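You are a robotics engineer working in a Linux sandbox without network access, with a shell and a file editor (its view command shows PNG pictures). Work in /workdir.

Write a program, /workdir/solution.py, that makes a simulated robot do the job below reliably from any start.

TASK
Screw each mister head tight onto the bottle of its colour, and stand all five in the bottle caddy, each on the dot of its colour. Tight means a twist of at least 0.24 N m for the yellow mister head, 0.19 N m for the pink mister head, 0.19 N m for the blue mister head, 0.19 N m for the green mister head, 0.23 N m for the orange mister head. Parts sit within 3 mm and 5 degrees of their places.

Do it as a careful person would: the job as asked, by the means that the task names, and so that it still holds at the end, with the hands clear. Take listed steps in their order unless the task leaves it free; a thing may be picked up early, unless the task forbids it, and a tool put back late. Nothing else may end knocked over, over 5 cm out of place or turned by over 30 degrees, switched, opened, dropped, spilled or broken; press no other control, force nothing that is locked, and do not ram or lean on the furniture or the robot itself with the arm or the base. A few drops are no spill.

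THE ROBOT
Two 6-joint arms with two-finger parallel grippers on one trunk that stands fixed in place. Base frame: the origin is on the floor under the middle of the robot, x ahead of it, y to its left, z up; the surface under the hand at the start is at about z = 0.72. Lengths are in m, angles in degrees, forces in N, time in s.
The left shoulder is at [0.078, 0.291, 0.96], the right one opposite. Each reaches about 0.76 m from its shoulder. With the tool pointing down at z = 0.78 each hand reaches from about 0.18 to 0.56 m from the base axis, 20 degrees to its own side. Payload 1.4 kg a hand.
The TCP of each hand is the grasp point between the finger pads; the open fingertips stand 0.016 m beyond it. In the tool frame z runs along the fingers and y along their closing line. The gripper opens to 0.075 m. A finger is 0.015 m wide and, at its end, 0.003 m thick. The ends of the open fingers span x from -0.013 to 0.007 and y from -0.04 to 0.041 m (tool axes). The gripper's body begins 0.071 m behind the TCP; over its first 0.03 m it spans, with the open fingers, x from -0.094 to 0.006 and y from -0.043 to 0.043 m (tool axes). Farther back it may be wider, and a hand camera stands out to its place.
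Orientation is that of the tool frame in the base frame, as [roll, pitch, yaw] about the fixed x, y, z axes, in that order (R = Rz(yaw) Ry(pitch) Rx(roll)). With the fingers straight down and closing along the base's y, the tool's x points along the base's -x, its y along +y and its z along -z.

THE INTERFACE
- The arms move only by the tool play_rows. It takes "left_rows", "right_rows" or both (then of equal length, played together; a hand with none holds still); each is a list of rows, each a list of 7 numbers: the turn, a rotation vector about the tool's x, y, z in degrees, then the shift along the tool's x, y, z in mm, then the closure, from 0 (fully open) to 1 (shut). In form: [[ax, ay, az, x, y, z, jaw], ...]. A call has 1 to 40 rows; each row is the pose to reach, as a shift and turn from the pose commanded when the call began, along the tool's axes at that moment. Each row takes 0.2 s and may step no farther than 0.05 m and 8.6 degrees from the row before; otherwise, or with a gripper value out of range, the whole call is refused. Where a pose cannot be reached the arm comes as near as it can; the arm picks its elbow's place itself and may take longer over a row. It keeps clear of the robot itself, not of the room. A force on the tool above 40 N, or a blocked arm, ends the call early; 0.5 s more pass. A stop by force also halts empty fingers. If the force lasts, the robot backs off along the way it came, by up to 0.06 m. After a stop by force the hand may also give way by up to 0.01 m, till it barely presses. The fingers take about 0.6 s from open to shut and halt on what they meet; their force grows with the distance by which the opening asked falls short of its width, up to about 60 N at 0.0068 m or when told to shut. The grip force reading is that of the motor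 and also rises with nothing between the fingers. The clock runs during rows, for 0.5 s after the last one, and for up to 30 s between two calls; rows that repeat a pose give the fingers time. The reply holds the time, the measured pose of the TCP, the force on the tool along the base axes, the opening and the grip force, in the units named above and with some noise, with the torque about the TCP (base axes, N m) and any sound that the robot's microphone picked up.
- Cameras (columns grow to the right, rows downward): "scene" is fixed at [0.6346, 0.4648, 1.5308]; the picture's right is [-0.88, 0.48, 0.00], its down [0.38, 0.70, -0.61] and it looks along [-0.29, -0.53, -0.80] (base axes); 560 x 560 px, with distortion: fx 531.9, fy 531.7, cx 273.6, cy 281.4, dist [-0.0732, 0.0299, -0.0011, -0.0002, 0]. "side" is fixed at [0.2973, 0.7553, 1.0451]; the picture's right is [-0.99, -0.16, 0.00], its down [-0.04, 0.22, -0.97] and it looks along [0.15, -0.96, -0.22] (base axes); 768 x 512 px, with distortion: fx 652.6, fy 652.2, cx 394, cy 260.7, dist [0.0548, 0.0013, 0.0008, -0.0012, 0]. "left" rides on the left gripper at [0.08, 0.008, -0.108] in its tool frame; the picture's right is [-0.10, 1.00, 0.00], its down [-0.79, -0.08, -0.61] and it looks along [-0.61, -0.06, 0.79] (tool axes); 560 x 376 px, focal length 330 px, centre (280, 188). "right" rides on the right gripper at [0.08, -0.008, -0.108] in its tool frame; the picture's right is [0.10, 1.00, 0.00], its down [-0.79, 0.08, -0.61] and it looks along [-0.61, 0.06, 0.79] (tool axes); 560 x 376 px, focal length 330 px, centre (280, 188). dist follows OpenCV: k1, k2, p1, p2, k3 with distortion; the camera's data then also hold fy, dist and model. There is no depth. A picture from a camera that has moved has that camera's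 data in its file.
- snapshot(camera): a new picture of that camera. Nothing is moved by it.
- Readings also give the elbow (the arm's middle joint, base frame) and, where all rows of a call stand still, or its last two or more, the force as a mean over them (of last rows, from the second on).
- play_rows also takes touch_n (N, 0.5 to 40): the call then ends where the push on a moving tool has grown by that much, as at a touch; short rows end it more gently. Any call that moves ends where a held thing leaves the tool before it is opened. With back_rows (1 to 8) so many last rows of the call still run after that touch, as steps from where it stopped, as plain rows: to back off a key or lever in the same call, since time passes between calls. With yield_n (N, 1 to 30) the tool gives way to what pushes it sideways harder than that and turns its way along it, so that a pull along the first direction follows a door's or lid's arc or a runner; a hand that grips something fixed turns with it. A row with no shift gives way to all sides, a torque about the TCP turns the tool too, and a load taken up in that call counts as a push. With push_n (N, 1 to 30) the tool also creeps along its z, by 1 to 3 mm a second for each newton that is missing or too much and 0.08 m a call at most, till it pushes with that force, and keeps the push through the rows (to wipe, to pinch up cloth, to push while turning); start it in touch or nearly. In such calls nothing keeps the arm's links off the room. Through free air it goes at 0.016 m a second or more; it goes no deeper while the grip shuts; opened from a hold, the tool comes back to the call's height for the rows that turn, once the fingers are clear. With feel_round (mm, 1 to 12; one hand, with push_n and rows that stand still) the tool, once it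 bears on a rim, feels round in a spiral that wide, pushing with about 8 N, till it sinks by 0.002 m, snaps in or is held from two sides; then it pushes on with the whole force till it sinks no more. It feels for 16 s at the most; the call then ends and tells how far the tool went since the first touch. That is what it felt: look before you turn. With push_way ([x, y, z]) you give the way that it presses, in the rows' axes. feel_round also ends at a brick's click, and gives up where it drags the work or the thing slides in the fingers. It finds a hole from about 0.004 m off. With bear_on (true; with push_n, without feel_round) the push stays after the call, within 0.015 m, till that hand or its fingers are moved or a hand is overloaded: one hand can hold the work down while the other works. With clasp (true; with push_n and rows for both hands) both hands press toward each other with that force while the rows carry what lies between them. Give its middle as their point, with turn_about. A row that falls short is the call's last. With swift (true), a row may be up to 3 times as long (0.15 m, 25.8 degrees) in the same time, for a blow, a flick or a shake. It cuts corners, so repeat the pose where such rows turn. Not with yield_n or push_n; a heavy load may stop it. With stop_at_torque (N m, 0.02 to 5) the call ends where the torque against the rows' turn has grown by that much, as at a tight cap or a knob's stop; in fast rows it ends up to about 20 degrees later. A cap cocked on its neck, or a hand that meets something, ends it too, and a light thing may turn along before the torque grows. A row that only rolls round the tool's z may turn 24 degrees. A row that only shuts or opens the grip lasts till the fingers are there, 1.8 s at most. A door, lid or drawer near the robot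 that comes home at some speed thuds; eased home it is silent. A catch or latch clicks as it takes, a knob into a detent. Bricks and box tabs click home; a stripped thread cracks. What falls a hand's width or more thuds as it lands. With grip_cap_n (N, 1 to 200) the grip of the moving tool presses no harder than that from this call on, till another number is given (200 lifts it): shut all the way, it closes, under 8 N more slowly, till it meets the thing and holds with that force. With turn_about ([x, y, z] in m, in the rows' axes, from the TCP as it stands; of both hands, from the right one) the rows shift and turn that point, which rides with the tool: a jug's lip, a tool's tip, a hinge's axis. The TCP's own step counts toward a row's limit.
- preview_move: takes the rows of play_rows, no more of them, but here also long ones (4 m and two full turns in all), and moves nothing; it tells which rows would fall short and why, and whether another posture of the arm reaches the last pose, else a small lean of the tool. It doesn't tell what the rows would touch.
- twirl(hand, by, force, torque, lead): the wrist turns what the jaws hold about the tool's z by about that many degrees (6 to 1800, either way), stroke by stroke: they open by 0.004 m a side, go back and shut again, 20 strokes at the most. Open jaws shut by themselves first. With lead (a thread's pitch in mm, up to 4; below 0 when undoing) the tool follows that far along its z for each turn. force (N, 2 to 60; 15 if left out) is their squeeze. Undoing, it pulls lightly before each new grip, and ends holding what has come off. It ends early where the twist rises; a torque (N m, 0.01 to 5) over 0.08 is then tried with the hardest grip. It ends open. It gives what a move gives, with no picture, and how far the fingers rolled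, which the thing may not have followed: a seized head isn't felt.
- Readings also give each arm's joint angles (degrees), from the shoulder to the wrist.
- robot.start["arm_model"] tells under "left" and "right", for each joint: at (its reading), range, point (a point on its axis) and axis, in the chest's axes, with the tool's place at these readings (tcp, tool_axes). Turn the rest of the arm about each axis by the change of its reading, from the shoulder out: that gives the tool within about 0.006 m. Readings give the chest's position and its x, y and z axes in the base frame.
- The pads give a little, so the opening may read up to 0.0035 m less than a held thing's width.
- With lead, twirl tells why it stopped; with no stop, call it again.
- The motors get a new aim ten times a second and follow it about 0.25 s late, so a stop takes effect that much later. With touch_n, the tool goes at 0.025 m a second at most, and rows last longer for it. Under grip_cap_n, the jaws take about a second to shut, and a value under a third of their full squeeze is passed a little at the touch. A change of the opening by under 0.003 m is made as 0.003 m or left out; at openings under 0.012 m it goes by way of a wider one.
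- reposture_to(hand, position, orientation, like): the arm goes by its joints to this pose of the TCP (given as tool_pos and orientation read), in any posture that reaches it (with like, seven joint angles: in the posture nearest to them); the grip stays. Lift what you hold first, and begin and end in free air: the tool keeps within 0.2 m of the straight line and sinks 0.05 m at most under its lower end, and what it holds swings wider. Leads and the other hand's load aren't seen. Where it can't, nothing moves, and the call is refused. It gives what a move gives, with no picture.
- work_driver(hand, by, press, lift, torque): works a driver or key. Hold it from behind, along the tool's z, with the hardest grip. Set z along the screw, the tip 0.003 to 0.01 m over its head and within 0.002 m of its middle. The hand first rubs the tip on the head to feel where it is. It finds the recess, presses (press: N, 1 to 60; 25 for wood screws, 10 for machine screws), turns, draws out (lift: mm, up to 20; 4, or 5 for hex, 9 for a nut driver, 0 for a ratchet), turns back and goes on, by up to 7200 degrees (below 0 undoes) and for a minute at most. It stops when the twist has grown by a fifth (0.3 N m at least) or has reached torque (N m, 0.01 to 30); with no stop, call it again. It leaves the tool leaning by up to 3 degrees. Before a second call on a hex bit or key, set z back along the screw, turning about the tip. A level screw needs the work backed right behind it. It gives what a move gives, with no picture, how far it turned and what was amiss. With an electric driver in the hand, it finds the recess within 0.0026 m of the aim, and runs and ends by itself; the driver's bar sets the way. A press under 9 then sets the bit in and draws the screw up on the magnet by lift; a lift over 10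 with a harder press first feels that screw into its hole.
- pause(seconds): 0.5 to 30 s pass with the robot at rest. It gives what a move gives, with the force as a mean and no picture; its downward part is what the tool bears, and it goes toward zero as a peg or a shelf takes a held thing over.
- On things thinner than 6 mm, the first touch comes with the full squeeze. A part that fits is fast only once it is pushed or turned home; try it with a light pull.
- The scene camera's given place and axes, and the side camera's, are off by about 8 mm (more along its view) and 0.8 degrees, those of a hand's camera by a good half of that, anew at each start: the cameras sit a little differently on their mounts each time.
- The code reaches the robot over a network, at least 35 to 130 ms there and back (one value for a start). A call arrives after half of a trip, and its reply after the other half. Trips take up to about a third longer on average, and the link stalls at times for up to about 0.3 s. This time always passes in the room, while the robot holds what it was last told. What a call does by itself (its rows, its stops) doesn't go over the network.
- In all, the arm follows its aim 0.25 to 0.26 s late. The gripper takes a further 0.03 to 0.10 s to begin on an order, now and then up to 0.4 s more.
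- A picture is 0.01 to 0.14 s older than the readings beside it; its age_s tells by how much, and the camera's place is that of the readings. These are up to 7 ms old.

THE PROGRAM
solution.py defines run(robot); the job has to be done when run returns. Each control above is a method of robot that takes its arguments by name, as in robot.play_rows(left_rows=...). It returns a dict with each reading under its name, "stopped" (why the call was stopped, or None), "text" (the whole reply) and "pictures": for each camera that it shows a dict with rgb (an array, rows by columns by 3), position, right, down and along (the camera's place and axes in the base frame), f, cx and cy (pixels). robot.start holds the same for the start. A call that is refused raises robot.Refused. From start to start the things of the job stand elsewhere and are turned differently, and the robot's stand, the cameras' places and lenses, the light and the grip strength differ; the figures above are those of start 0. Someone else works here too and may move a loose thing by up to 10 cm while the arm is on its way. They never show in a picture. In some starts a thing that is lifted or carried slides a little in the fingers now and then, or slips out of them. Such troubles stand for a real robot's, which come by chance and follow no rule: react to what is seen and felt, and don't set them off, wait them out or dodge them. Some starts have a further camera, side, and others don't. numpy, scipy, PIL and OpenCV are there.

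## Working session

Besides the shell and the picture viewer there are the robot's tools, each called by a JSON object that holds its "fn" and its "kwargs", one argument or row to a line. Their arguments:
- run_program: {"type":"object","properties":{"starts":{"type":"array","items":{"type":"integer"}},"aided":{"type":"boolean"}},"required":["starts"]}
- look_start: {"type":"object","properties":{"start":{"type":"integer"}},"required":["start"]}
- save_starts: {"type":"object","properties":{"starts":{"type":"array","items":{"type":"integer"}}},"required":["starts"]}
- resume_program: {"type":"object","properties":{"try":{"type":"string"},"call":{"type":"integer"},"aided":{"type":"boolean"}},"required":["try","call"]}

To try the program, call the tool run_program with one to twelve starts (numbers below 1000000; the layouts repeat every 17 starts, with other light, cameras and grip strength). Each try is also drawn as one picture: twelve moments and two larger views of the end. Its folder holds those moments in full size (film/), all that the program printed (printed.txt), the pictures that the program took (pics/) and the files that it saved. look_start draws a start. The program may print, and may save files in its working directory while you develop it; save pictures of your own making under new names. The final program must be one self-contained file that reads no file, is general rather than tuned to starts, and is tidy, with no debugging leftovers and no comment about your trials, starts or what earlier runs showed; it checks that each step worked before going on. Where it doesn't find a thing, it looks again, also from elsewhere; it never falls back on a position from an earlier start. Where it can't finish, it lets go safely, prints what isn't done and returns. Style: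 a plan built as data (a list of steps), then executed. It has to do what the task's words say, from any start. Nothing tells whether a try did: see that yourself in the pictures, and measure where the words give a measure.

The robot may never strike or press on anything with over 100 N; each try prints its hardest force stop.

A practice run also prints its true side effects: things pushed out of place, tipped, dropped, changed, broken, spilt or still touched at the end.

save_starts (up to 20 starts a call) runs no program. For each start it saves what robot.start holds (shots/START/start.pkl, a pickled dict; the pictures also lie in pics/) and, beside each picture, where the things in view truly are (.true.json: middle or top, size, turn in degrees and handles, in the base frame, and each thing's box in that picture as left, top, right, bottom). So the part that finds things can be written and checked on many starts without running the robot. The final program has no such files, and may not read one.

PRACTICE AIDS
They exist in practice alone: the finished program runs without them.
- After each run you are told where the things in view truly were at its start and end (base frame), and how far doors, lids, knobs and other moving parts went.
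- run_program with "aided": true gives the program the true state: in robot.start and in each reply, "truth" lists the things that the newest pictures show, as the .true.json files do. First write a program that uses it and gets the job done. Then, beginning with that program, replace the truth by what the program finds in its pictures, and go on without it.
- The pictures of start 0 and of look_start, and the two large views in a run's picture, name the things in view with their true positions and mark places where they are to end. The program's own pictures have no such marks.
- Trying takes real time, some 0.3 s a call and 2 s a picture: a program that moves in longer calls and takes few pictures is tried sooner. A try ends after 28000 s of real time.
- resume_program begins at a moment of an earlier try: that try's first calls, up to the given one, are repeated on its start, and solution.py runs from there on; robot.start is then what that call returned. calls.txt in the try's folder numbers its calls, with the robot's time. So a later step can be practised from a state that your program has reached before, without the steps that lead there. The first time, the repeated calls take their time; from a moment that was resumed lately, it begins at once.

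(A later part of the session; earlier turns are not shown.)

```bash
cd /workdir; cat src/c_vision*
```

```text
# ---------------------------------------------------------------- seeing

# Hue, its tolerance and the least saturation of each colour in a white-balanced picture.
HUES = {"yellow": (52, 10, 0.42), "pink": (329, 22, 0.22), "blue": (217, 22, 0.38), "green": (117, 35, 0.34),
        "orange": (18, 9, 0.45)}
WORK_AREA = np.array([[0.18, -0.4], [0.76, 0.42]])
CALIBRATION_SLACK = np.array([0.7, 0.7, 0.7, 3, 3, 3,                 # joint offsets,
                              0.004, 0.003, 0.005, 0.4, 0.4, 0.4,     # the camera's mount,
                              0.012, 0.004, 0.004, 0.5, 0.5, 0.1])    # the shoulder's seat
PLAY_SLACK = np.array([0.12, 0.12, 0.12, 0.15, 0.28, 0.15])           # of the joints, from picture to picture
MATCHED = 0.5

# Each point of the thing should appear on the line through its pixel that is square to its normal;
# `sought` is how many points of its outline were looked for.
Sighting = namedtuple("Sighting", "view thing points pixels normals spread sought")


def ramp(value, zero, one):
    return np.clip((value - zero) / (one - zero), 0, 1)


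def white_point(pictures):
    pixels = np.concatenate([rgb[::3, ::3].reshape(-1, 3) for rgb in pictures]).astype(np.float32)
    pixels = pixels[pixels.max(1) < 250]
    darkest = pixels.min(1)
    return np.median(pixels[darkest >= np.percentile(darkest, 93)], 0)


class View:
    """One picture of a hand camera, with the state of the arms when it was taken."""

    def __init__(self, arm, picture, other_arm):
        self.arm, self.rgb, self.focal = arm, picture["rgb"], picture["f"]
        self.size = np.array(self.rgb.shape[1::-1])
        self.middle = np.array([picture["cx"], picture["cy"]]) - 0.5
        self.joints = solve_joints(arm.side, camera_pose(picture) @ inv(arm.given_mount))
        self.play, self.opening = np.zeros(6), arm.opening
        self.other_balls = other_arm.balls(other_arm.joints(), loaded=False)
        self.update()

    def update(self):
        self.tool = self.arm.pose(self.joints + self.arm.offsets + self.play)
        self.camera = self.tool @ self.arm.mount
        self.to_camera, self.eye = inv(self.camera), self.camera[:3, 3]

    def image(self):
        return cv2.GaussianBlur(self.rgb.astype(np.float32), (0, 0), 0.7) / self.arm.white

    def maps(self):
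        """Rates each pixel for each colour."""
        hue, saturation, value = cv2.split(cv2.cvtColor(self.image, cv2.COLOR_RGB2HSV))
        hue -= 13 * (value - 0.6)    # shade makes the warm colours redder
        maps = {colour: ramp(abs(wrap(hue - middle)), 1.3 * width, 0.7 * width)
                * ramp(saturation, least - 0.12, least + 0.12) * ramp(value, 0.12, 0.25)
                for colour, (middle, width, least) in HUES.items()}
        return {**maps, "white": ramp(saturation, 0.4, 0.15) * ramp(value, 0.3, 0.5),
                "grey": ramp(saturation, 0.5, 0.25) * ramp(value, 0.7, 0.55)}

    def project(self, points):
        local = apply(self.to_camera, points)
        return local[:, :2] / np.maximum(local[:, 2:], 0.01) * self.focal + self.middle

    def rays(self, pixels):
        rays = np.c_[(pixels - self.middle) / self.focal, np.ones(len(pixels))] @ self.camera[:3, :3].T
        return rays / norm(rays, axis=1, keepdims=True)

    def on_plane(self, pixel, z):
        ray = self.rays(np.array([pixel]))[0]
        return self.eye + ray * (z - self.eye[2]) / min(ray[2], -0.05)

    def shows(self, part, pose):
        x, y, z = apply(self.to_camera @ pose, part.centre[None])[0]
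        return z > 0.03 and (np.abs([x, y]) - 1.5 * part.radius < z * self.size / 2 / self.focal).all()

    def fingers(self):
        return [(FINGER, self.tool @ np.diag([1, side, 1, 1]) @ shift(y=self.opening / 2)) for side in (1, -1)]

    def paint(self, canvas, part, pose, value, corner=(0, 0)):
        pixels = np.clip(self.project(apply(pose, part.points)) - corner, -4000, 4000)
        cv2.fillConvexPoly(canvas, cv2.convexHull((pixels * 8).round().astype(np.int32)), value, shift=3)

    def open_to(self, position, others=()):
        """The pixels where neither the robot nor the other things stand in front of that position."""
        mask, distance = np.ones(self.size[::-1], np.float32), norm(position - self.eye)
        parts = [(part, thing.pose) for thing in others for part in thing.shape.parts if not part.hollow]
        nearer = [(part, pose) for part, pose in parts
                  if self.shows(part, pose) and norm(apply(pose, part.centre[None]) - self.eye) < distance
                  and apply(pose, part.points)[:, 2].max() > position[2] - 0.01]
        for part, pose in self.fingers() + nearer:
            self.paint(mask, part, pose, 0)
        centres, radii = self.other_balls[:, :3], self.other_balls[:, 3]
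        for (x, y, z), radius in zip(apply(self.to_camera, centres), radii):
            if 0.03 < z and math.hypot(x, y, z) < distance:
                pixel = np.array([x, y]) / z * self.focal + self.middle
                cv2.circle(mask, pixel.round().astype(int).tolist(), int(1.1 * radius / z * self.focal), 0, -1)
        return mask

    def open_for(self, thing, things):
        """The pixels where the other things leave this one in view; anything may cover the caddy's dots."""
        position = thing.pose[:3, 3] - [0, 0, thing.kind == "caddy"]
        return self.open_to(position, [other for other in things if other is not thing])


def camera_pose(picture):
    axes = np.array([picture["right"], picture["down"], picture["along"]]).T
    return make_pose(picture["position"], Rotation.from_matrix(axes))


def cut(image, corner, size):
    """A window of the image, zero where it overhangs."""
    move = np.float32([[1, 0, -corner[0]], [0, 1, -corner[1]]])
    return cv2.warpAffine(image, move, tuple(size.tolist()), flags=cv2.INTER_NEAREST)


def match(view, shape, pose, hue, mask, reach, grain=1, known=False):
    """Slides a drawing of the shape over the picture, by up to `reach` pixels in steps of `grain`.

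    Returns the best score (0 to 1), the middle of the coloured parts and the pixel where it fits;
    the score is None where too little of them would be in view. A thing that is known to be about
    there may be told by its white silhouette when its colour is seen edge-on.
    """
    coloured = [part for part in shape.parts if part.colour == hue]
    point = np.mean([part.centre for part in coloured], 0)
    pixel = view.project(apply(pose, point[None]))[0]
    if not any(view.shows(part, pose) for part in coloured):
        return None, point, pixel
    drawn = np.vstack([part.points for part in shape.parts if part.colour in (hue, "white")])
    pixels = np.clip(view.project(apply(pose, drawn)), -100, view.size + 100)
    corner = pixels.min(0).astype(int) - 8
    size = pixels.max(0).astype(int) + 9 - corner
    drawing, eye_height = np.zeros(size[::-1], np.uint8), (inv(pose) @ view.camera)[2, 3]
    for part in sorted(shape.parts, key=lambda part: -abs(part.centre[2] - eye_height)):
        if part.colour in (hue, "white", None):
            view.paint(drawing, part, pose, {hue: 1, "white": 2, None: 0}[part.colour], corner)
    window, steps = cv2.dilate((drawing > 0).astype(np.uint8), np.ones((15, 15))), reach // grain
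    visible, colour, white = (cut(image, corner - steps * grain, size + 2 * steps * grain)[::grain, ::grain]
                              for image in (mask, view.maps[hue], view.maps["white"]))

    def overlap(image, stencil):
        return grain**2 * cv2.matchTemplate(image * visible, np.float32(stencil[::grain, ::grain]), cv2.TM_CCORR)

    expected, enough = overlap(1, drawing == 1), max(40, 0.4 * (drawing == 1).sum())
    score = 2 * overlap(colour, drawing == 1) / (expected + overlap(colour, window) + 1)
    score *= 0.3 + 0.7 * (overlap(white, drawing == 2) + 1) / (overlap(1, drawing == 2) + 1)
    score[expected < enough] = 0
    if known and (drawing == 1).sum() < 0.08 * (drawing == 2).sum():
        inside, around = (overlap(white, stencil) / (overlap(1, stencil) + 1)
                          for stencil in (drawing == 2, (window > 0) & (drawing == 0)))
        score = np.maximum(score, (inside - around) * (overlap(1, drawing == 2) > 0.5 * (drawing == 2).sum()))
    row, column = np.unravel_index(score.argmax(), score.shape)
    if score[row, column] < MATCHED and expected[steps, steps] < 1.5 * enough:
        return None, point, pixel
    return float(score[row, column]), point, pixel + grain * np.array([column - steps, row - steps])


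def candidates(view, thing, near=None):
    """Upright poses, with their scores, in which the thing would explain a patch of its colour."""
    patches = (view.maps[thing.colour] > 0.5).astype(np.uint8)
    _, _, stats, middles = cv2.connectedComponentsWithStats(cv2.dilate(patches, np.ones((3, 3))))
    z = TABLE + (COLLAR_IN_STAND if thing.kind == "head" else 0)
    anchor = next(part for part in thing.shape.parts if part.colour == thing.colour).centre[2]
    found = []
    for index in 1 + np.argsort(-stats[1:, cv2.CC_STAT_AREA])[:8]:
        seed = view.on_plane(middles[index], z + anchor)
        scale = view.focal / norm(seed - view.eye)
        inside = (WORK_AREA[0] < seed[:2]).all() and (seed[:2] < WORK_AREA[1]).all()
        if not inside or not 8e-5 < stats[index, cv2.CC_STAT_AREA] / scale**2 < 3e-3:
            continue
        reach = int(0.03 * scale) + 4
        white = cut(view.maps["white"], middles[index] - reach, np.full(2, 2 * reach)).mean()
        if white < 0.12 or near is not None and norm(seed[:2] - near) > 0.18:
            continue
        mask, xy = view.open_to(seed), seed[:2]
        yaws = [0] if thing.kind == "bottle" else range(0, 360, 24)
        for grain in (1 + reach // 18, 1 + reach // 40):
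            tries = [(match(view, thing.shape, standing(xy, yaw, z), thing.colour, mask, reach, grain), yaw)
                     for yaw in yaws]
            (score, point, pixel), yaw = max(tries, key=lambda entry: entry[0][0] or 0)
            if (score or 0) < 0.4:
                break
            xy = view.on_plane(pixel, z + point[2])[:2] - apply(turn(Z, yaw), point[None])[0, :2]
            yaws, reach = [0] if thing.kind == "bottle" else yaw + np.arange(-8, 9, 8), 6
        else:
            found.append((score, standing(xy, yaw, z)))
    return found


def best_candidate(views, thing, near=None):
    found = [candidate for view in views for candidate in candidates(view, thing, near)]
    return max(found, key=lambda candidate: candidate[0], default=(0, None))


def caddy_candidate(view):
    """The best fit of the caddy's grid to the coloured dots: score, pose and the cell of each colour."""
    grain, hues = 0.004, list(TIGHT)
    xs, ys = (np.arange(low, high, grain) for low, high in WORK_AREA.T)
    ground = np.stack(np.broadcast_arrays(xs[:, None], ys, TABLE + CADDY_FLOOR), -1)
    pixels = view.project(ground.reshape(-1, 3)).reshape(len(xs), len(ys), 2).astype(np.float32)
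    radius = np.hypot(*np.mgrid[-8:9, -8:9]) * grain
    disc, ring = radius < 0.021, (radius > 0.025) & (radius < 0.033)
    kernel = np.float32(disc / disc.sum() - ring / ring.sum())
    dots = np.array([cv2.filter2D(cv2.remap(view.maps[hue], pixels, None, cv2.INTER_LINEAR), -1, kernel)
                     for hue in hues])
    dots = np.pad(np.sqrt(np.maximum(dots, 0)), ((0, 0), (20, 20), (20, 20)))
    best = (-1, None, None)
    for yaw in range(-180, 0, 3):
        offsets = (np.array(CELLS) @ turn(Z, yaw)[:2, :2].T / grain).round().astype(int) + 20
        layers = np.array([dots[:, i:i + len(xs), j:j + len(ys)] for i, j in offsets])
        score = layers.max(0).mean(0)
        i, j = np.unravel_index(score.argmax(), score.shape)
        cells = {hue: CELLS[k] for hue, k in zip(hues, layers[:, :, i, j].argmax(0))}
        if score[i, j] > best[0] and len(set(cells.values())) == len(hues):
            best = (score[i, j], standing((xs[i], ys[j]), yaw), cells)
    return best


def colour_sightings(view, things, fitted, reach):
    """Where the coloured parts of the fitted things appear, within reach pixels of where they are expected."""
    sightings = []
    for thing in fitted:
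        mask = view.open_for(thing, things)
        for hue in thing.hues:
            score, point, pixel = match(view, thing.shape, thing.pose, hue, mask, reach, 1 + reach // 20, known=True)
            if (score or 0) > MATCHED:
                sightings.append(Sighting(view, thing, np.array([point] * 2), np.array([pixel] * 2), np.eye(2), 2, 0))
    return sightings


def part_outline(view, part, pose):
    """Points every few pixels round the part's silhouette: on the part, in the picture, and the normals."""
    world = apply(pose, part.points)
    pixels, depth = view.project(world), apply(view.to_camera, world)[:, 2]
    a = cv2.convexHull(pixels.astype(np.float32), returnPoints=False).ravel()
    b = np.roll(a, -1)
    sides = pixels[b] - pixels[a]
    lengths = norm(sides, axis=1)
    ends = np.cumsum(lengths)
    along = np.arange(2, ends[-1] if depth.min() > 0.02 else 0, 4)
    i = np.searchsorted(ends, along)
    a, b, t = a[i], b[i], (along - ends[i]) / lengths[i] + 1
    t = (t * depth[a] / (t * depth[a] + (1 - t) * depth[b]))[:, None]
    points = part.points[a] * (1 - t) + part.points[b] * t
    spots, normals = view.project(apply(pose, points)), sides[i, ::-1] * [1, -1] / lengths[i, None]
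    normals *= np.sign(((spots - pixels.mean(0)) * normals).sum(1))[:, None]
    usable = ((spots > 4) & (spots < view.size - 5)).all(1) & ~(part.hollow & (points[:, 2] < part.centre[2]))
    return np.c_[points, spots, normals][usable]


def find_edges(view, colour, pixels, normals, reach):
    """How far along each normal the colour really ends, and whether a clear edge was found."""
    offsets = np.arange(-reach - 4, reach + 4.01, 0.5)
    probes = (pixels[:, None] + normals[:, None] * offsets[:, None]).astype(np.float32)
    profile, rgb = (cv2.remap(image, probes, None, cv2.INTER_LINEAR, borderMode=cv2.BORDER_REPLICATE)
                    for image in (view.maps[colour], view.image))
    drop = cv2.filter2D(profile, -1, np.float32([[0.2] * 5 + [0] * 3 + [-0.2] * 5]))
    contrast = norm(np.roll(rgb, -2, 1) - np.roll(rgb, 2, 1), axis=2)
    rows = np.arange(len(pixels))
    k = (drop * (1 - 0.25 * abs(offsets) / reach) * (abs(offsets) <= reach)).argmax(1)
    clear = drop[rows, k] > 0.45
    nearby = np.clip(k[:, None] + np.arange(-3, 4), 3, len(offsets) - 4)
    k = nearby[rows, contrast[rows[:, None], nearby].argmax(1)]
    before, peak, after = (contrast[rows, k + d] for d in (-1, 0, 1))
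    fraction = 0.25 * (before - after) / np.minimum(before - 2 * peak + after, -1e-6)
    return offsets[k] + fraction, clear & (peak >= before) & (peak >= after)


def edge_sightings(view, things, fitted, reach):
    """Where the visible outlines of the fitted things appear; all things may hide them."""
    entries = [(part, thing.pose, thing) for thing in things for part in thing.shape.parts
               if view.shows(part, thing.pose)] + [(part, pose, None) for part, pose in view.fingers()]
    outlines = {k: part_outline(view, part, pose) for k, (part, pose, thing) in enumerate(entries)
                if thing in fitted and part.colour}
    if not sum(map(len, outlines.values())):
        return []
    own = np.concatenate([np.full(len(outline), k) for k, outline in outlines.items()])
    points, pixels, normals = np.split(np.vstack(list(outlines.values())), [3, 5], axis=1)
    distance = np.concatenate([norm(apply(entries[k][1], outline[:, :3]) - view.eye, axis=1)
                               for k, outline in outlines.items()])
    rays = view.rays(np.vstack([pixels + side * normals for side in (-1.5, 1, 3)]))
    depths = [part.depth((inv(pose) @ view.camera)[:3, 3], rays @ pose[:3, :3]) for part, pose, _ in entries]
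    towards = view.other_balls[:, :3] - view.eye
    ahead = rays @ towards.T
    hit = (ahead > 0) & ((towards**2).sum(1) - ahead**2 < view.other_balls[:, 3] ** 2)
    depths = np.array(depths + [np.where(hit, ahead, 9.0).min(1)])
    first, depth = depths.argmin(0).reshape(3, -1), depths.min(0).reshape(3, -1)
    colours = np.array([part.colour or "" for part, _, _ in entries] + [""])
    owners = np.array([id(thing) for _, _, thing in entries] + [0])
    hollow = np.array([part.hollow for part, _, _ in entries])
    usable = np.where(hollow[own], (owners[first[0]] == owners[own]) | (depth[0] > distance), first[0] == own)
    usable &= ((colours[first[1:]] != colours[own]) & (depth[1:] > distance - 0.004)).all(0)
    sought = Counter(owners[own[usable]])
    for colour in np.unique(colours[own[usable]]):
        chosen = np.nonzero(usable & (colours[own] == colour))[0]
        offset, usable[chosen] = find_edges(view, colour, pixels[chosen], normals[chosen], reach)
        pixels[chosen] += normals[chosen] * offset[:, None]
    groups = [(thing, usable & (owners[own] == id(thing))) for thing in fitted]
    return [Sighting(view, thing, points[group], pixels[group], normals[group], 1.5, sought[id(thing)])
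            for thing, group in groups if group.sum() >= 8]


def camera_slopes(view):
    """The camera's step for a unit change of each number of its arm's calibration."""
    tools = view.arm.pose(view.joints + view.arm.offsets + view.play + 0.01 * np.eye(6))
    by_joints = step_between(view.camera, tools @ view.arm.mount).T / 0.01
    by_seat = np.eye(6)
    by_seat[:3, 3:] = np.radians(np.cross(np.eye(3), view.eye - view.arm.shoulder[:3, 3])).T
    return np.c_[by_joints, np.kron(np.eye(2), view.tool[:3, :3]), by_seat]


def sighted(sightings):
    """The things in the sightings, and the caddy if one of them stands in that."""
    return list(dict.fromkeys(thing for sighting in sightings
                              for thing in (sighting.thing, sighting.thing.support) if thing))


def adjust(sightings, believed, tolerance, calibrate):
    """One robust least-squares step on the things' poses, the views' play and, if asked, the calibration."""
    views = list(dict.fromkeys(sighting.view for sighting in sightings))
    things = sighted(sightings)
    arms = list(dict.fromkeys(view.arm for view in views)) if calibrate else []
    priors = ([(view, view.play, PLAY_SLACK) for view in views]
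              + [(thing, step_between(believed[thing], thing.pose), thing.slack) for thing in things]
              + [(arm, arm.calibration, CALIBRATION_SLACK) for arm in arms])
    if not priors:
        return
    owners, values, slacks = zip(*priors)
    ends = np.cumsum([len(slack) for slack in slacks])
    span = {owner: slice(end - len(slack), end) for owner, slack, end in zip(owners, slacks, ends)}
    scale = np.concatenate(slacks)
    normal, gradient = np.eye(len(scale)), np.concatenate(values) / scale
    slopes, terms = {view: camera_slopes(view) for view in views}, []
    for view, thing, points, pixels, normals, spread, _ in sightings:
        world = apply(thing.pose, points)
        local = apply(view.to_camera, world)
        error = ((view.project(world) - pixels) * normals).sum(1)
        pull = np.c_[normals, -(normals * local[:, :2]).sum(1) / local[:, 2]] * view.focal / local[:, 2:]
        pull = pull @ view.camera[:3, :3].T
        by_camera = -np.c_[pull, np.radians(np.cross(world - view.eye, pull))] @ slopes[view]
        rows = np.zeros((len(error), len(scale)))
        rows[:, span[thing]] = np.c_[pull, np.radians(np.cross(world - thing.pose[:3, 3], pull))]
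        rows[:, span[view]] = by_camera[:, :6]
        if calibrate:
            rows[:, span[view.arm]] = by_camera
        terms.append((rows * scale, error, spread))
    for thing in filter(lambda thing: thing.support, things):    # it keeps its place in the caddy, counted in mm
        lever, rows = thing.support.pose[:3, :3] @ thing.berth[:3, 3], np.zeros((2, len(scale)))
        rows[:, span[thing]] = np.eye(2, 6)
        rows[:, span[thing.support]] = -np.c_[np.eye(2, 3), np.radians(np.cross(lever, np.eye(2, 3)))]
        terms.append((1000 * rows * scale, 1000 * (thing.xy - thing.support.xy - lever[:2]), 0.4))
    for rows, error, spread in terms:
        weight = 1 / (1 + (error / tolerance) ** 2) / spread**2
        normal += rows.T @ (rows * weight[:, None])
        gradient += rows.T @ (error * weight)
    step = -np.linalg.solve(normal, gradient) * scale
    for arm in arms:
        arm.calibrate(arm.calibration + step[span[arm]])
    for thing in things:
        thing.pose = moved(thing.pose, step[span[thing]])
    for view in views:
        view.play = view.play + step[span[view]]


def fit(views, things, reaches, hiding=(), calibrate=False, least_edges=20):
    """Fits the things to the views, by colour first and then by outline; returns those that were seen well."""
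    believed, present = {thing: thing.pose for thing in things}, [*things, *hiding]

    def settle(sightings, tolerances):
        for tolerance in tolerances:
            adjust(sightings, believed, tolerance, calibrate)
            for view in views:
                view.update()

    for reach in reaches:
        sightings = [sighting for view in views for sighting in colour_sightings(view, present, things, reach)]
        settle(sightings, (reach, reach / 3, 3))
    fitted = sighted(sightings)
    for reach in (7, 5, 3, 3):
        sightings = [sighting for view in views for sighting in edge_sightings(view, present, fitted, reach)]
        settle(sightings, (reach / 2, reach / 3))
    edges, sought = Counter(), Counter()
    for view, thing, points, pixels, normals, _, count in sightings:
        sought[thing] += count
        edges[thing] += (abs(((view.project(apply(thing.pose, points)) - pixels) * normals).sum(1)) < 1.2).sum()
    seen = {thing for thing in fitted if edges[thing] >= max(least_edges, 0.45 * sought[thing])}
    seen |= {support for support, count in Counter(thing.support for thing in seen).items() if support and count > 1}
    for thing in sorted(set(things) - seen, key=lambda thing: bool(thing.support)):
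        thing.pose = thing.support.pose @ thing.berth if thing.support else believed[thing]
    return seen


def colour_spots(views, thing, others):
    """Up to three places where the views agree on a patch of the thing's colour that no other thing explains."""
    axes = [np.arange(low, high, 0.008) for low, high in (WORK_AREA - [[0.04, 0], [0.08, 0]]).T]
    points = np.stack(np.meshgrid(*axes, TABLE + np.arange(0.015, 0.11, 0.015)), -1).reshape(-1, 3)
    votes = -2 * norm(points[:, :2] - thing.xy, axis=1)
    for view in views:
        unexplained = np.ones(view.size[::-1], np.float32)
        for other in others:
            for part in other.shape.parts:
                if part.colour == thing.colour and view.shows(part, other.pose):
                    view.paint(unexplained, part, other.pose, 0)
        unexplained = cv2.erode(unexplained, np.ones((9, 9)))
        patches = cv2.GaussianBlur(view.maps[thing.colour] * unexplained, (0, 0), 11)
        vote = (ramp(patches, 0, 0.2) - 0.3) * view.open_to(view.eye + [0, 0, 1])
        pixels = view.project(points).round().astype(int)
        inside = ((pixels >= 0) & (pixels < view.size)).all(1)
        votes[inside] += vote[pixels[inside, 1], pixels[inside, 0]]
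    spots = []
    while len(spots) < 3 and votes.max() > 0:
        spots.append(points[votes.argmax()])
        votes[norm(points[:, :2] - spots[-1][:2], axis=1) < 0.06] = 0
    return spots


def recognise(views, thing, spot, others):
    """The pose, however it lies, in which the thing best explains the views of this spot, and its score."""
    masks = [view.open_to(spot, others) for view in views]
    centres = [part.centre for part in thing.shape.parts if part.colour == thing.colour]
    middle, rings = np.mean(centres, 0), [centre for centre in centres if norm(centre[:2]) < 0.001]

    def rate(pose, reach):
        """Moves the pose to where the views' best matches cross."""
        point, scores, normal, pull = apply(pose, middle[None])[0], [], 0.01 * np.eye(3), np.zeros(3)
        for view, mask in zip(views, masks):
            score, _, pixel = match(view, thing.shape, pose, thing.colour, mask, reach, 1 + reach // 8)
            scores.append(0.35 if score is None else score)
            ray = view.rays(pixel[None])[0]
            across = (score or 0) ** 2 * (np.eye(3) - np.outer(ray, ray))
            normal, pull = normal + across, pull + across @ (view.eye - point)
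        pose = shift(*np.linalg.solve(normal, pull)) @ pose
        sunk = max(0, TABLE - 0.008 - min(apply(pose, part.points)[:, 2].min() for part in thing.shape.parts))
        return np.mean(scores) - 10 * sunk, pose

    def best(poses, reach, count):
        return [pose for _, pose in sorted((rate(pose, reach) for pose in poses), key=lambda r: -r[0])[:count]]

    steps = np.arange(70) + 0.5
    slants = turn(Z, 137.5 * steps) @ turn(Y, np.degrees(np.arccos(1 - steps / 35)))
    turns = (slants[:, None] @ turn(Z, [0] if thing.kind == "bottle" else np.arange(0, 360, 30))).reshape(-1, 4, 4)
    nudges = shift(*middle) @ np.vstack([turn(axis, [-9, 9]) for axis in (X, Y, Z)] + [[np.eye(4)]]) @ shift(*-middle)
    results, guesses = [], np.vstack([shift(*spot) @ turns @ shift(*-ring) for ring in rings])
    for pose in best(best(guesses, 30, 40), 6, 5):
        for _ in range(3):
            pose = best(pose @ nudges, 6, 1)[0]
        trial = Thing(thing.kind, thing.colour, thing.shape, pose, FALLEN)
        seen = all(trial in fit(views, [trial], (6,), hiding=others) for _ in range(2))
        results.append((rate(trial.pose, 1)[0] - 0.15 * (not seen), trial.pose))
    return max(results, key=lambda result: result[0])
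```

```bash
cd /workdir; cat tools/dev.py; cat tools/build.py; cat tools/wrap.py; cat tools/stuck.py
```

```text
import os,sys,glob,pickle,time,json
os.environ['OMP_NUM_THREADS']=os.environ['OPENBLAS_NUM_THREADS']='1'
for _f in sorted(glob.glob('/workdir/src/[a-z]_*.py')): exec(compile(open(_f).read(),_f,'exec'))
cv2.setNumThreads(1)
np.set_printoptions(precision=4,suppress=True,linewidth=190)
def rundir(r): return glob.glob(f'/workdir/runs/{r}*')[0]
def records(r):
    f=open(rundir(r)+'/rec.pkl','rb');out=[]
    for _ in range(5000):
        try: out.append(pickle.load(f))
        except Exception: break
    return out[0],out[1:]
class End(BaseException): pass
class Replay:
    class Refused(Exception): pass
    def __init__(s,r,stop=None):
        s.start,s.rec=records(r);s.n=0;s.stop=stop;s.truth={t['name']:t for t in s.start.get('truth') or []}
    def __getattr__(s,name):
        def f(**k):
            if s.n>=len(s.rec) or s.n==s.stop: raise End('end')
            nm,a,r=s.rec[s.n];s.n+=1
            if nm!=name: raise End(f'mismatch at {s.n}: {nm} {name}')
            s.truth.update({t['name']:t for t in r.get('truth') or []})
            return r
        return f
def grid(ims,n,path='/workdir/out/a.png',scale=1):
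    ims=list(ims);h=max(i.shape[0] for i in ims);w=max(i.shape[1] for i in ims)
    ims=[cv2.copyMakeBorder(i,0,h-i.shape[0],0,w-i.shape[1],0) for i in ims]
    while len(ims)%n: ims.append(np.zeros_like(ims[0]))
    g=np.vstack([np.hstack(ims[i:i+n]) for i in range(0,len(ims),n)])
    if scale!=1: g=cv2.resize(g,None,fx=scale,fy=scale,interpolation=cv2.INTER_AREA if scale<1 else cv2.INTER_CUBIC)
    cv2.imwrite(path,g)
def bgr(rgb,t=None,gain=1.15):
    im=np.ascontiguousarray(np.clip(rgb[:,:,::-1]*gain,0,255).astype(np.uint8))
    if t is not None: cv2.putText(im,str(t),(5,368),0,.6,(0,255,255),2)
    return im
def overlay(view,things,t=None,fingers=False):
    im=bgr(view.rgb,t)
    for th in things:
        for p in th.shape.parts:
            if p.colour and view.shows(p,th.pose):
                for u in part_outline(view,p,th.pose)[:,3:5]: cv2.circle(im,tuple((u*16).astype(int)),12,(0,0,255),-1,cv2.LINE_AA,4)
    if fingers:
        m=view.open_to(np.array([0,0,-5.]));im[cv2.Canny((m*255).astype(np.uint8),50,100)>0]=(255,255,0)
    return im
def true_xy(truth,th):
    t=truth.get('bottle caddy' if th.kind=='caddy' else f'{th.colour} mister '+('head' if th.kind=='head' else 'bottle'))
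    if t is None: return np.full(2,np.nan),np.nan
    c=np.array(t['centre'][:2]);y=t['yaw']
    if th.kind=='head': c=c+turn(Z,y)[:2,0]*.012;y+=180
    return c,y
class _U(pickle.Unpickler):
    def persistent_load(s,p): return None if p=='REC' else globals()[p]
def state(run,call,off=0):
    """world saved before a step at this call, with a robot that replays the record from there"""
    f=sorted(glob.glob(rundir(run)+f'/state_{call}_*.pkl'))[0]
    w,gauge,truth=_U(open(f,'rb')).load();w.robot=Replay(run);w.robot.n=call-off;w.robot.truth=truth;w.gauge=gauge;w.dice=getattr(w,'dice',np.random.default_rng(0));w.cost_limit=getattr(w,'cost_limit',6)
    for a in w.arms:
        if a.how: a.how=next((h for h in [*TUBES,*sum(GRASPS.values(),[])] if h==a.how),a.how)
    return w
def advance(w,to,off=0):
    """feed the recorded readings up to (not including) call `to`"""
    while w.robot.n<to-1-off:
        nm,k,r=w.robot.rec[w.robot.n]
        if nm=='snapshot': w.robot.snapshot(**k)
        else: w.call(nm,**k)
import sys,glob,base64,os,re
s=''.join(open(f).read() for f in sorted(glob.glob('/workdir/src/[a-z]_*.py')))
if sys.argv[1:]!=['final']:
    w=open('/workdir/tools/wrap.py').read()
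    if sys.argv[1:]:
        f=glob.glob(f'/workdir/runs/{sys.argv[1]}*/state_*_{sys.argv[2]}.pkl');f=sorted(f,key=lambda x:int(x.split('_')[-2]))[int(sys.argv[3]) if sys.argv[3:] else 0];n=int(f.split('_')[-2])
        w=w.replace('_STATE=None',f'_STATE=({sys.argv[2]},{base64.b64encode(open(f,"rb").read())!r},{n})');print('resume',f.split('/')[-2],'call',n)
    if os.environ.get('DROPS'): w=w.replace('_DROPS=None','_DROPS='+repr(os.environ['DROPS'].split(',')))
    s+=w
else:
    s=re.sub(r'(?m)^ *print\("   .*\n','',s).rstrip()+'\n'
compile(s,'solution','exec');open('/workdir/solution.py','w').write(s)


import pickle as _pk, builtins as _bi, threading as _th, os as _os, traceback as _tb, time as _tm, sys as _sy, io as _io, base64 as _b64
np.set_printoptions(precision=3,suppress=True,linewidth=200,legacy='1.25')
_STATE=None
def print(*a):
    h,REC.head=REC.head,None
    if h: print(*h)
    with open('out.txt','a') as f: _bi.print(REC.n,*[round(x,4) if isinstance(x,float) else x for x in a],file=f)
class _Rec:
    def __init__(s,robot): s.robot=robot;s.start=robot.start;s.Refused=robot.Refused;s.n=0;s.f=open('rec.pkl','wb');_pk.dump(robot.start,s.f);s.truth={t['name']:t for t in robot.start.get('truth') or []};s.gauge=np.eye(4);s.live=0;s.drop=None;s.head=None;s.odn=0
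    def __getattr__(s,name):
        def f(**k):
            d=s.drop
            if d and name=='play_rows' and d[0].load and d[0].name+'_rows' in k and 'push_n' not in k:
                key=d[0].name+'_rows';rows=[list(x) for x in k[key]];i=max(0,int(d[1]/.2));d[1]-=.2*len(rows)+.5
                if i<len(rows):
                    s.drop=None;rows=rows[:i+3]
                    for x in rows[i:]: x[6]=max(0,1-(d[0].opening+.02)/OPEN)
                    print('   INJECT drop of',d[0].load,'row',i);f(**{**k,key:rows})
                    return dict(f(**{key:[[0]*6+[1.]]*2}),stopped='the held thing left the tool')
            r=getattr(s.robot,name)(**k);s.n+=1;_pk.dump((name,k,r),s.f);s.f.flush()
            if name=='snapshot': s.truth.update({t['name']:t for t in r.get('truth') or []})
            if r.get('stopped'): print('   stopped:',r['stopped'][:110])
            for l in r.get('text','').split('\n'):
                if 'sound' in l or 'heard' in l: print('   ',l[:120])
            return r
        return f
def _err(th):
    """believed minus true centre (mm), with the true tilt"""
    out=[]
    if th.kind=='stand': return None
    for kind in {'mister':('bottle','head')}.get(th.kind,(th.kind,)):
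        t=REC.truth.get('bottle caddy' if kind=='caddy' else f'{th.colour} mister {kind}')
        if not t: return None
        c={'caddy':[0,0,.02],'bottle':[0,0,.0458],'head':[.012,0,-.0077+(th.kind=='mister')*(COLLAR_TIGHT if th.tight else .081)]}[kind]
        out.append((apply(th.pose,np.array([c]))[0],np.array(t['centre']),t))
    return out
_survey=World.survey
def _sv(w):
    _survey(w)
    P=[e[0] for e in map(_err,w.things.values()) if e]
    if len(P)>3:
        A,B=np.array([p[0][:2] for p in P]),np.array([p[1][:2] for p in P]);a,b=A-A.mean(0),B-B.mean(0)
        R=turn(Z,np.degrees(np.arctan2((a[:,0]*b[:,1]-a[:,1]*b[:,0]).sum(),(a*b).sum())));REC.gauge=shift(*B.mean(0))@R@shift(*-A.mean(0))
        print('survey err',(norm(apply(REC.gauge,np.array([p[0] for p in P]))[:,:2]-B,axis=1)*1000).round(1))
    print('survey',len(w.things),*[(a.calibration*([1]*6+([1000]*3+[1]*3)*2)).round(1)[[3,4,5,6,7,8,12]] for a in w.arms])
World.survey=_sv
_look=World.look
def _lk(w,*arms,wanted=()):
    before={t:t.pose for t in w.things.values()}
    seen=_look(w,*arms,wanted=wanted);o=[]
    for t in w.things.values():
        d=step_between(before[t],t.pose)
        if t.kind!='stand' and (t.holder or t in wanted or norm(d[:3])>.004):
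            s=f"{(t.colour or '')[:2]}-{t.kind[0]}{'*' if t.holder else ''}"
            if t not in seen: o.append(s+' UNSEEN');continue
            s+=f" d{(d[:3]*1000).round(1)}"+(f" tilt {tilt_of(t.pose):.1f}" if t.kind!='caddy' else '')
            for b,c,tt in _err(t) or []: s+=f" e{((apply(REC.gauge,b[None])[0]-c)*1000).round(1)}"
            if _err(t) and t.kind!='caddy': s+=f" T{tt['tilt']}"
            o.append(s.replace('[ ','[').replace('  ',' ').replace('  ',' '))
    print('  ',_sy._getframe(1).f_code.co_name,''.join(a.name[0] for a in arms),' | '.join(o))
    return seen
World.look=_lk
_sic=stand_in_caddy
def _od(w,m):
    t,c=REC.truth.get(f'{m.colour} mister bottle'),REC.truth.get('bottle caddy')
    if t and c and _sy._getframe(1).f_code.co_name=='stand_in_caddy' and getattr(REC,'odn')!=REC.n:
        REC.odn=REC.n;yaw=c['yaw']+180*(abs(wrap(c['yaw']-yaw_of(w.the('caddy').pose)))>90)
        print('   vec',*((m.xy-dot(w,m.colour)[:2,3])*1000).round(2),*((np.array(t['centre'][:2])-apply(standing(c['centre'],yaw),np.array([[*w.cells[m.colour],0]]))[0,:2])*1000).round(2))
    return _od0(w,m)
_od0,off_dot=off_dot,_od
_pu=pick_up
def pick_up(w,th,plan):
    held=th.holder;c=_pu(w,th,plan);c=c._replace(goal=th.pose) if c.goal is None else c;T=c.goal@c.grip@DOWN
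    print('   carry',c.arm.name,'held' if held else '',f'h {c.how.height:.3f} pitch {tilt_of(T):.0f} twist {c.twist} cost {c.cost:.2f} w {c.arm.opening} goal',c.goal[:2,3],f'heading {yaw_of(T):.0f}');return c
class _P(_pk.Pickler):
    def persistent_id(s,o):
        if o is REC: return 'REC'
        if isinstance(o,type) and o.__name__ in('World','Arm','Thing','Part','Shape','View','Grasp'): return o.__name__
class _U(_pk.Unpickler):
    def persistent_load(s,p): return globals()[p]
if _STATE:
    def _init(w,robot):
        w0,REC.gauge,REC.truth=_U(_io.BytesIO(_b64.b64decode(_STATE[1]))).load();w.__dict__.update(w0.__dict__);REC.n=_STATE[2]
        for a in w.arms: a.world=w
    World.__init__=_init
def _wrap(i,step):
    def action(w,c):
        if _STATE and i<_STATE[0] and not REC.live: return
        REC.live=1
        if i:
            with open(f'state_{REC.n}_{i}.pkl','wb') as f: _P(f).dump((w,REC.gauge,REC.truth))
        REC.head=('##',i,step.action.__name__,c,'t',w.reply['t']);n=REC.n
        step.action(w,c)
        if REC.n==n and i: _os.remove(f'state_{n}_{i}.pkl')
    action.__name__=step.action.__name__
    return step._replace(action=action)
_DROPS=None
PLAN=[_wrap(i,s) for i,s in enumerate(PLAN)];survey=PLAN[0].action
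_run=run
def run(robot):
    global REC
    t=_th.Timer(3300,lambda:_os._exit(3));t.daemon=True;t.start()
    REC=_Rec(robot);t0=_tm.time()
    if _DROPS:
        g=np.random.default_rng(int(abs(robot.start['left_tool_pos'][0])*1e6)+int(abs(robot.start['right_tool_pos'][1])*1e5))
        want={(k,c) for k,c in zip(_DROPS,g.permutation(list(TIGHT)))}
        def _loc(w,t,locate=World.locate,n=Counter()):
            if n[t.key]>=2: raise Trouble(f'{t} given up')
            n[t.key]+=1
            try: locate(w,t);n[t.key]-=1
            finally: print('   TRUE',*[(x['centre'],x['yaw'],x['tilt']) for x in REC.truth.values() if x['name'] in (f'{t.colour} mister {t.kind}',f'{t.colour} mister head'*(t.kind=='mister'))])
        World.locate=_loc
        def _arm(a,t,how,hold=Arm.hold):
            hold(a,t,how)
            if t.key in want and (_sy._getframe(2).f_code.co_name=='pick_up' or t.kind=='mister'):
                want.remove(t.key);REC.drop=[a,{'bottle':g.uniform(1.2,3.5),'head':g.uniform(2.4,4.6),'mister':g.uniform(.6,1.4)}[t.kind]]
        Arm.hold=_arm
    try: _run(REC)
    except Exception: print(_tb.format_exc()[-900:])
    finally: print('calls',REC.n,'real',round(_tm.time()-t0),'cpu',round(_tm.process_time()));t.cancel()
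# stuck.py RUN:CALL:COLOUR.. : go on from a saved state with a fake robot
import sys
_a=[a for a in sys.argv[1:] if a!='-v'];sys.argv=sys.argv[:1]+['-v']*('-v' in sys.argv)
exec(open('/workdir/tools/fake3.py').read())
P=builtins.print
for a in _a:
    run,call,colour=a.split(':');w=state(run,int(call));f=Fake(0);f.r=w.reply;f.w=w;w.robot=f;LOG=[];t0=time.time()
    for arm in w.arms: f.wd[arm.name]=arm.opening
    th=[t for t in w.things.values() if t.colour==colour and t.fallen][0];o=f'{a} {th} {th.pose[:3,3].round(3)} tilt {tilt_of(th.pose):.0f}'
    for _ in range(2):
        try: (seat_head if th.kind=='head' else bring_bottle)(w,colour);break
        except Trouble as t: LOG.append('FAIL '+str(t)[:34])
    P(o,*LOG,f't{time.time()-t0:.0f}',flush=True)
```

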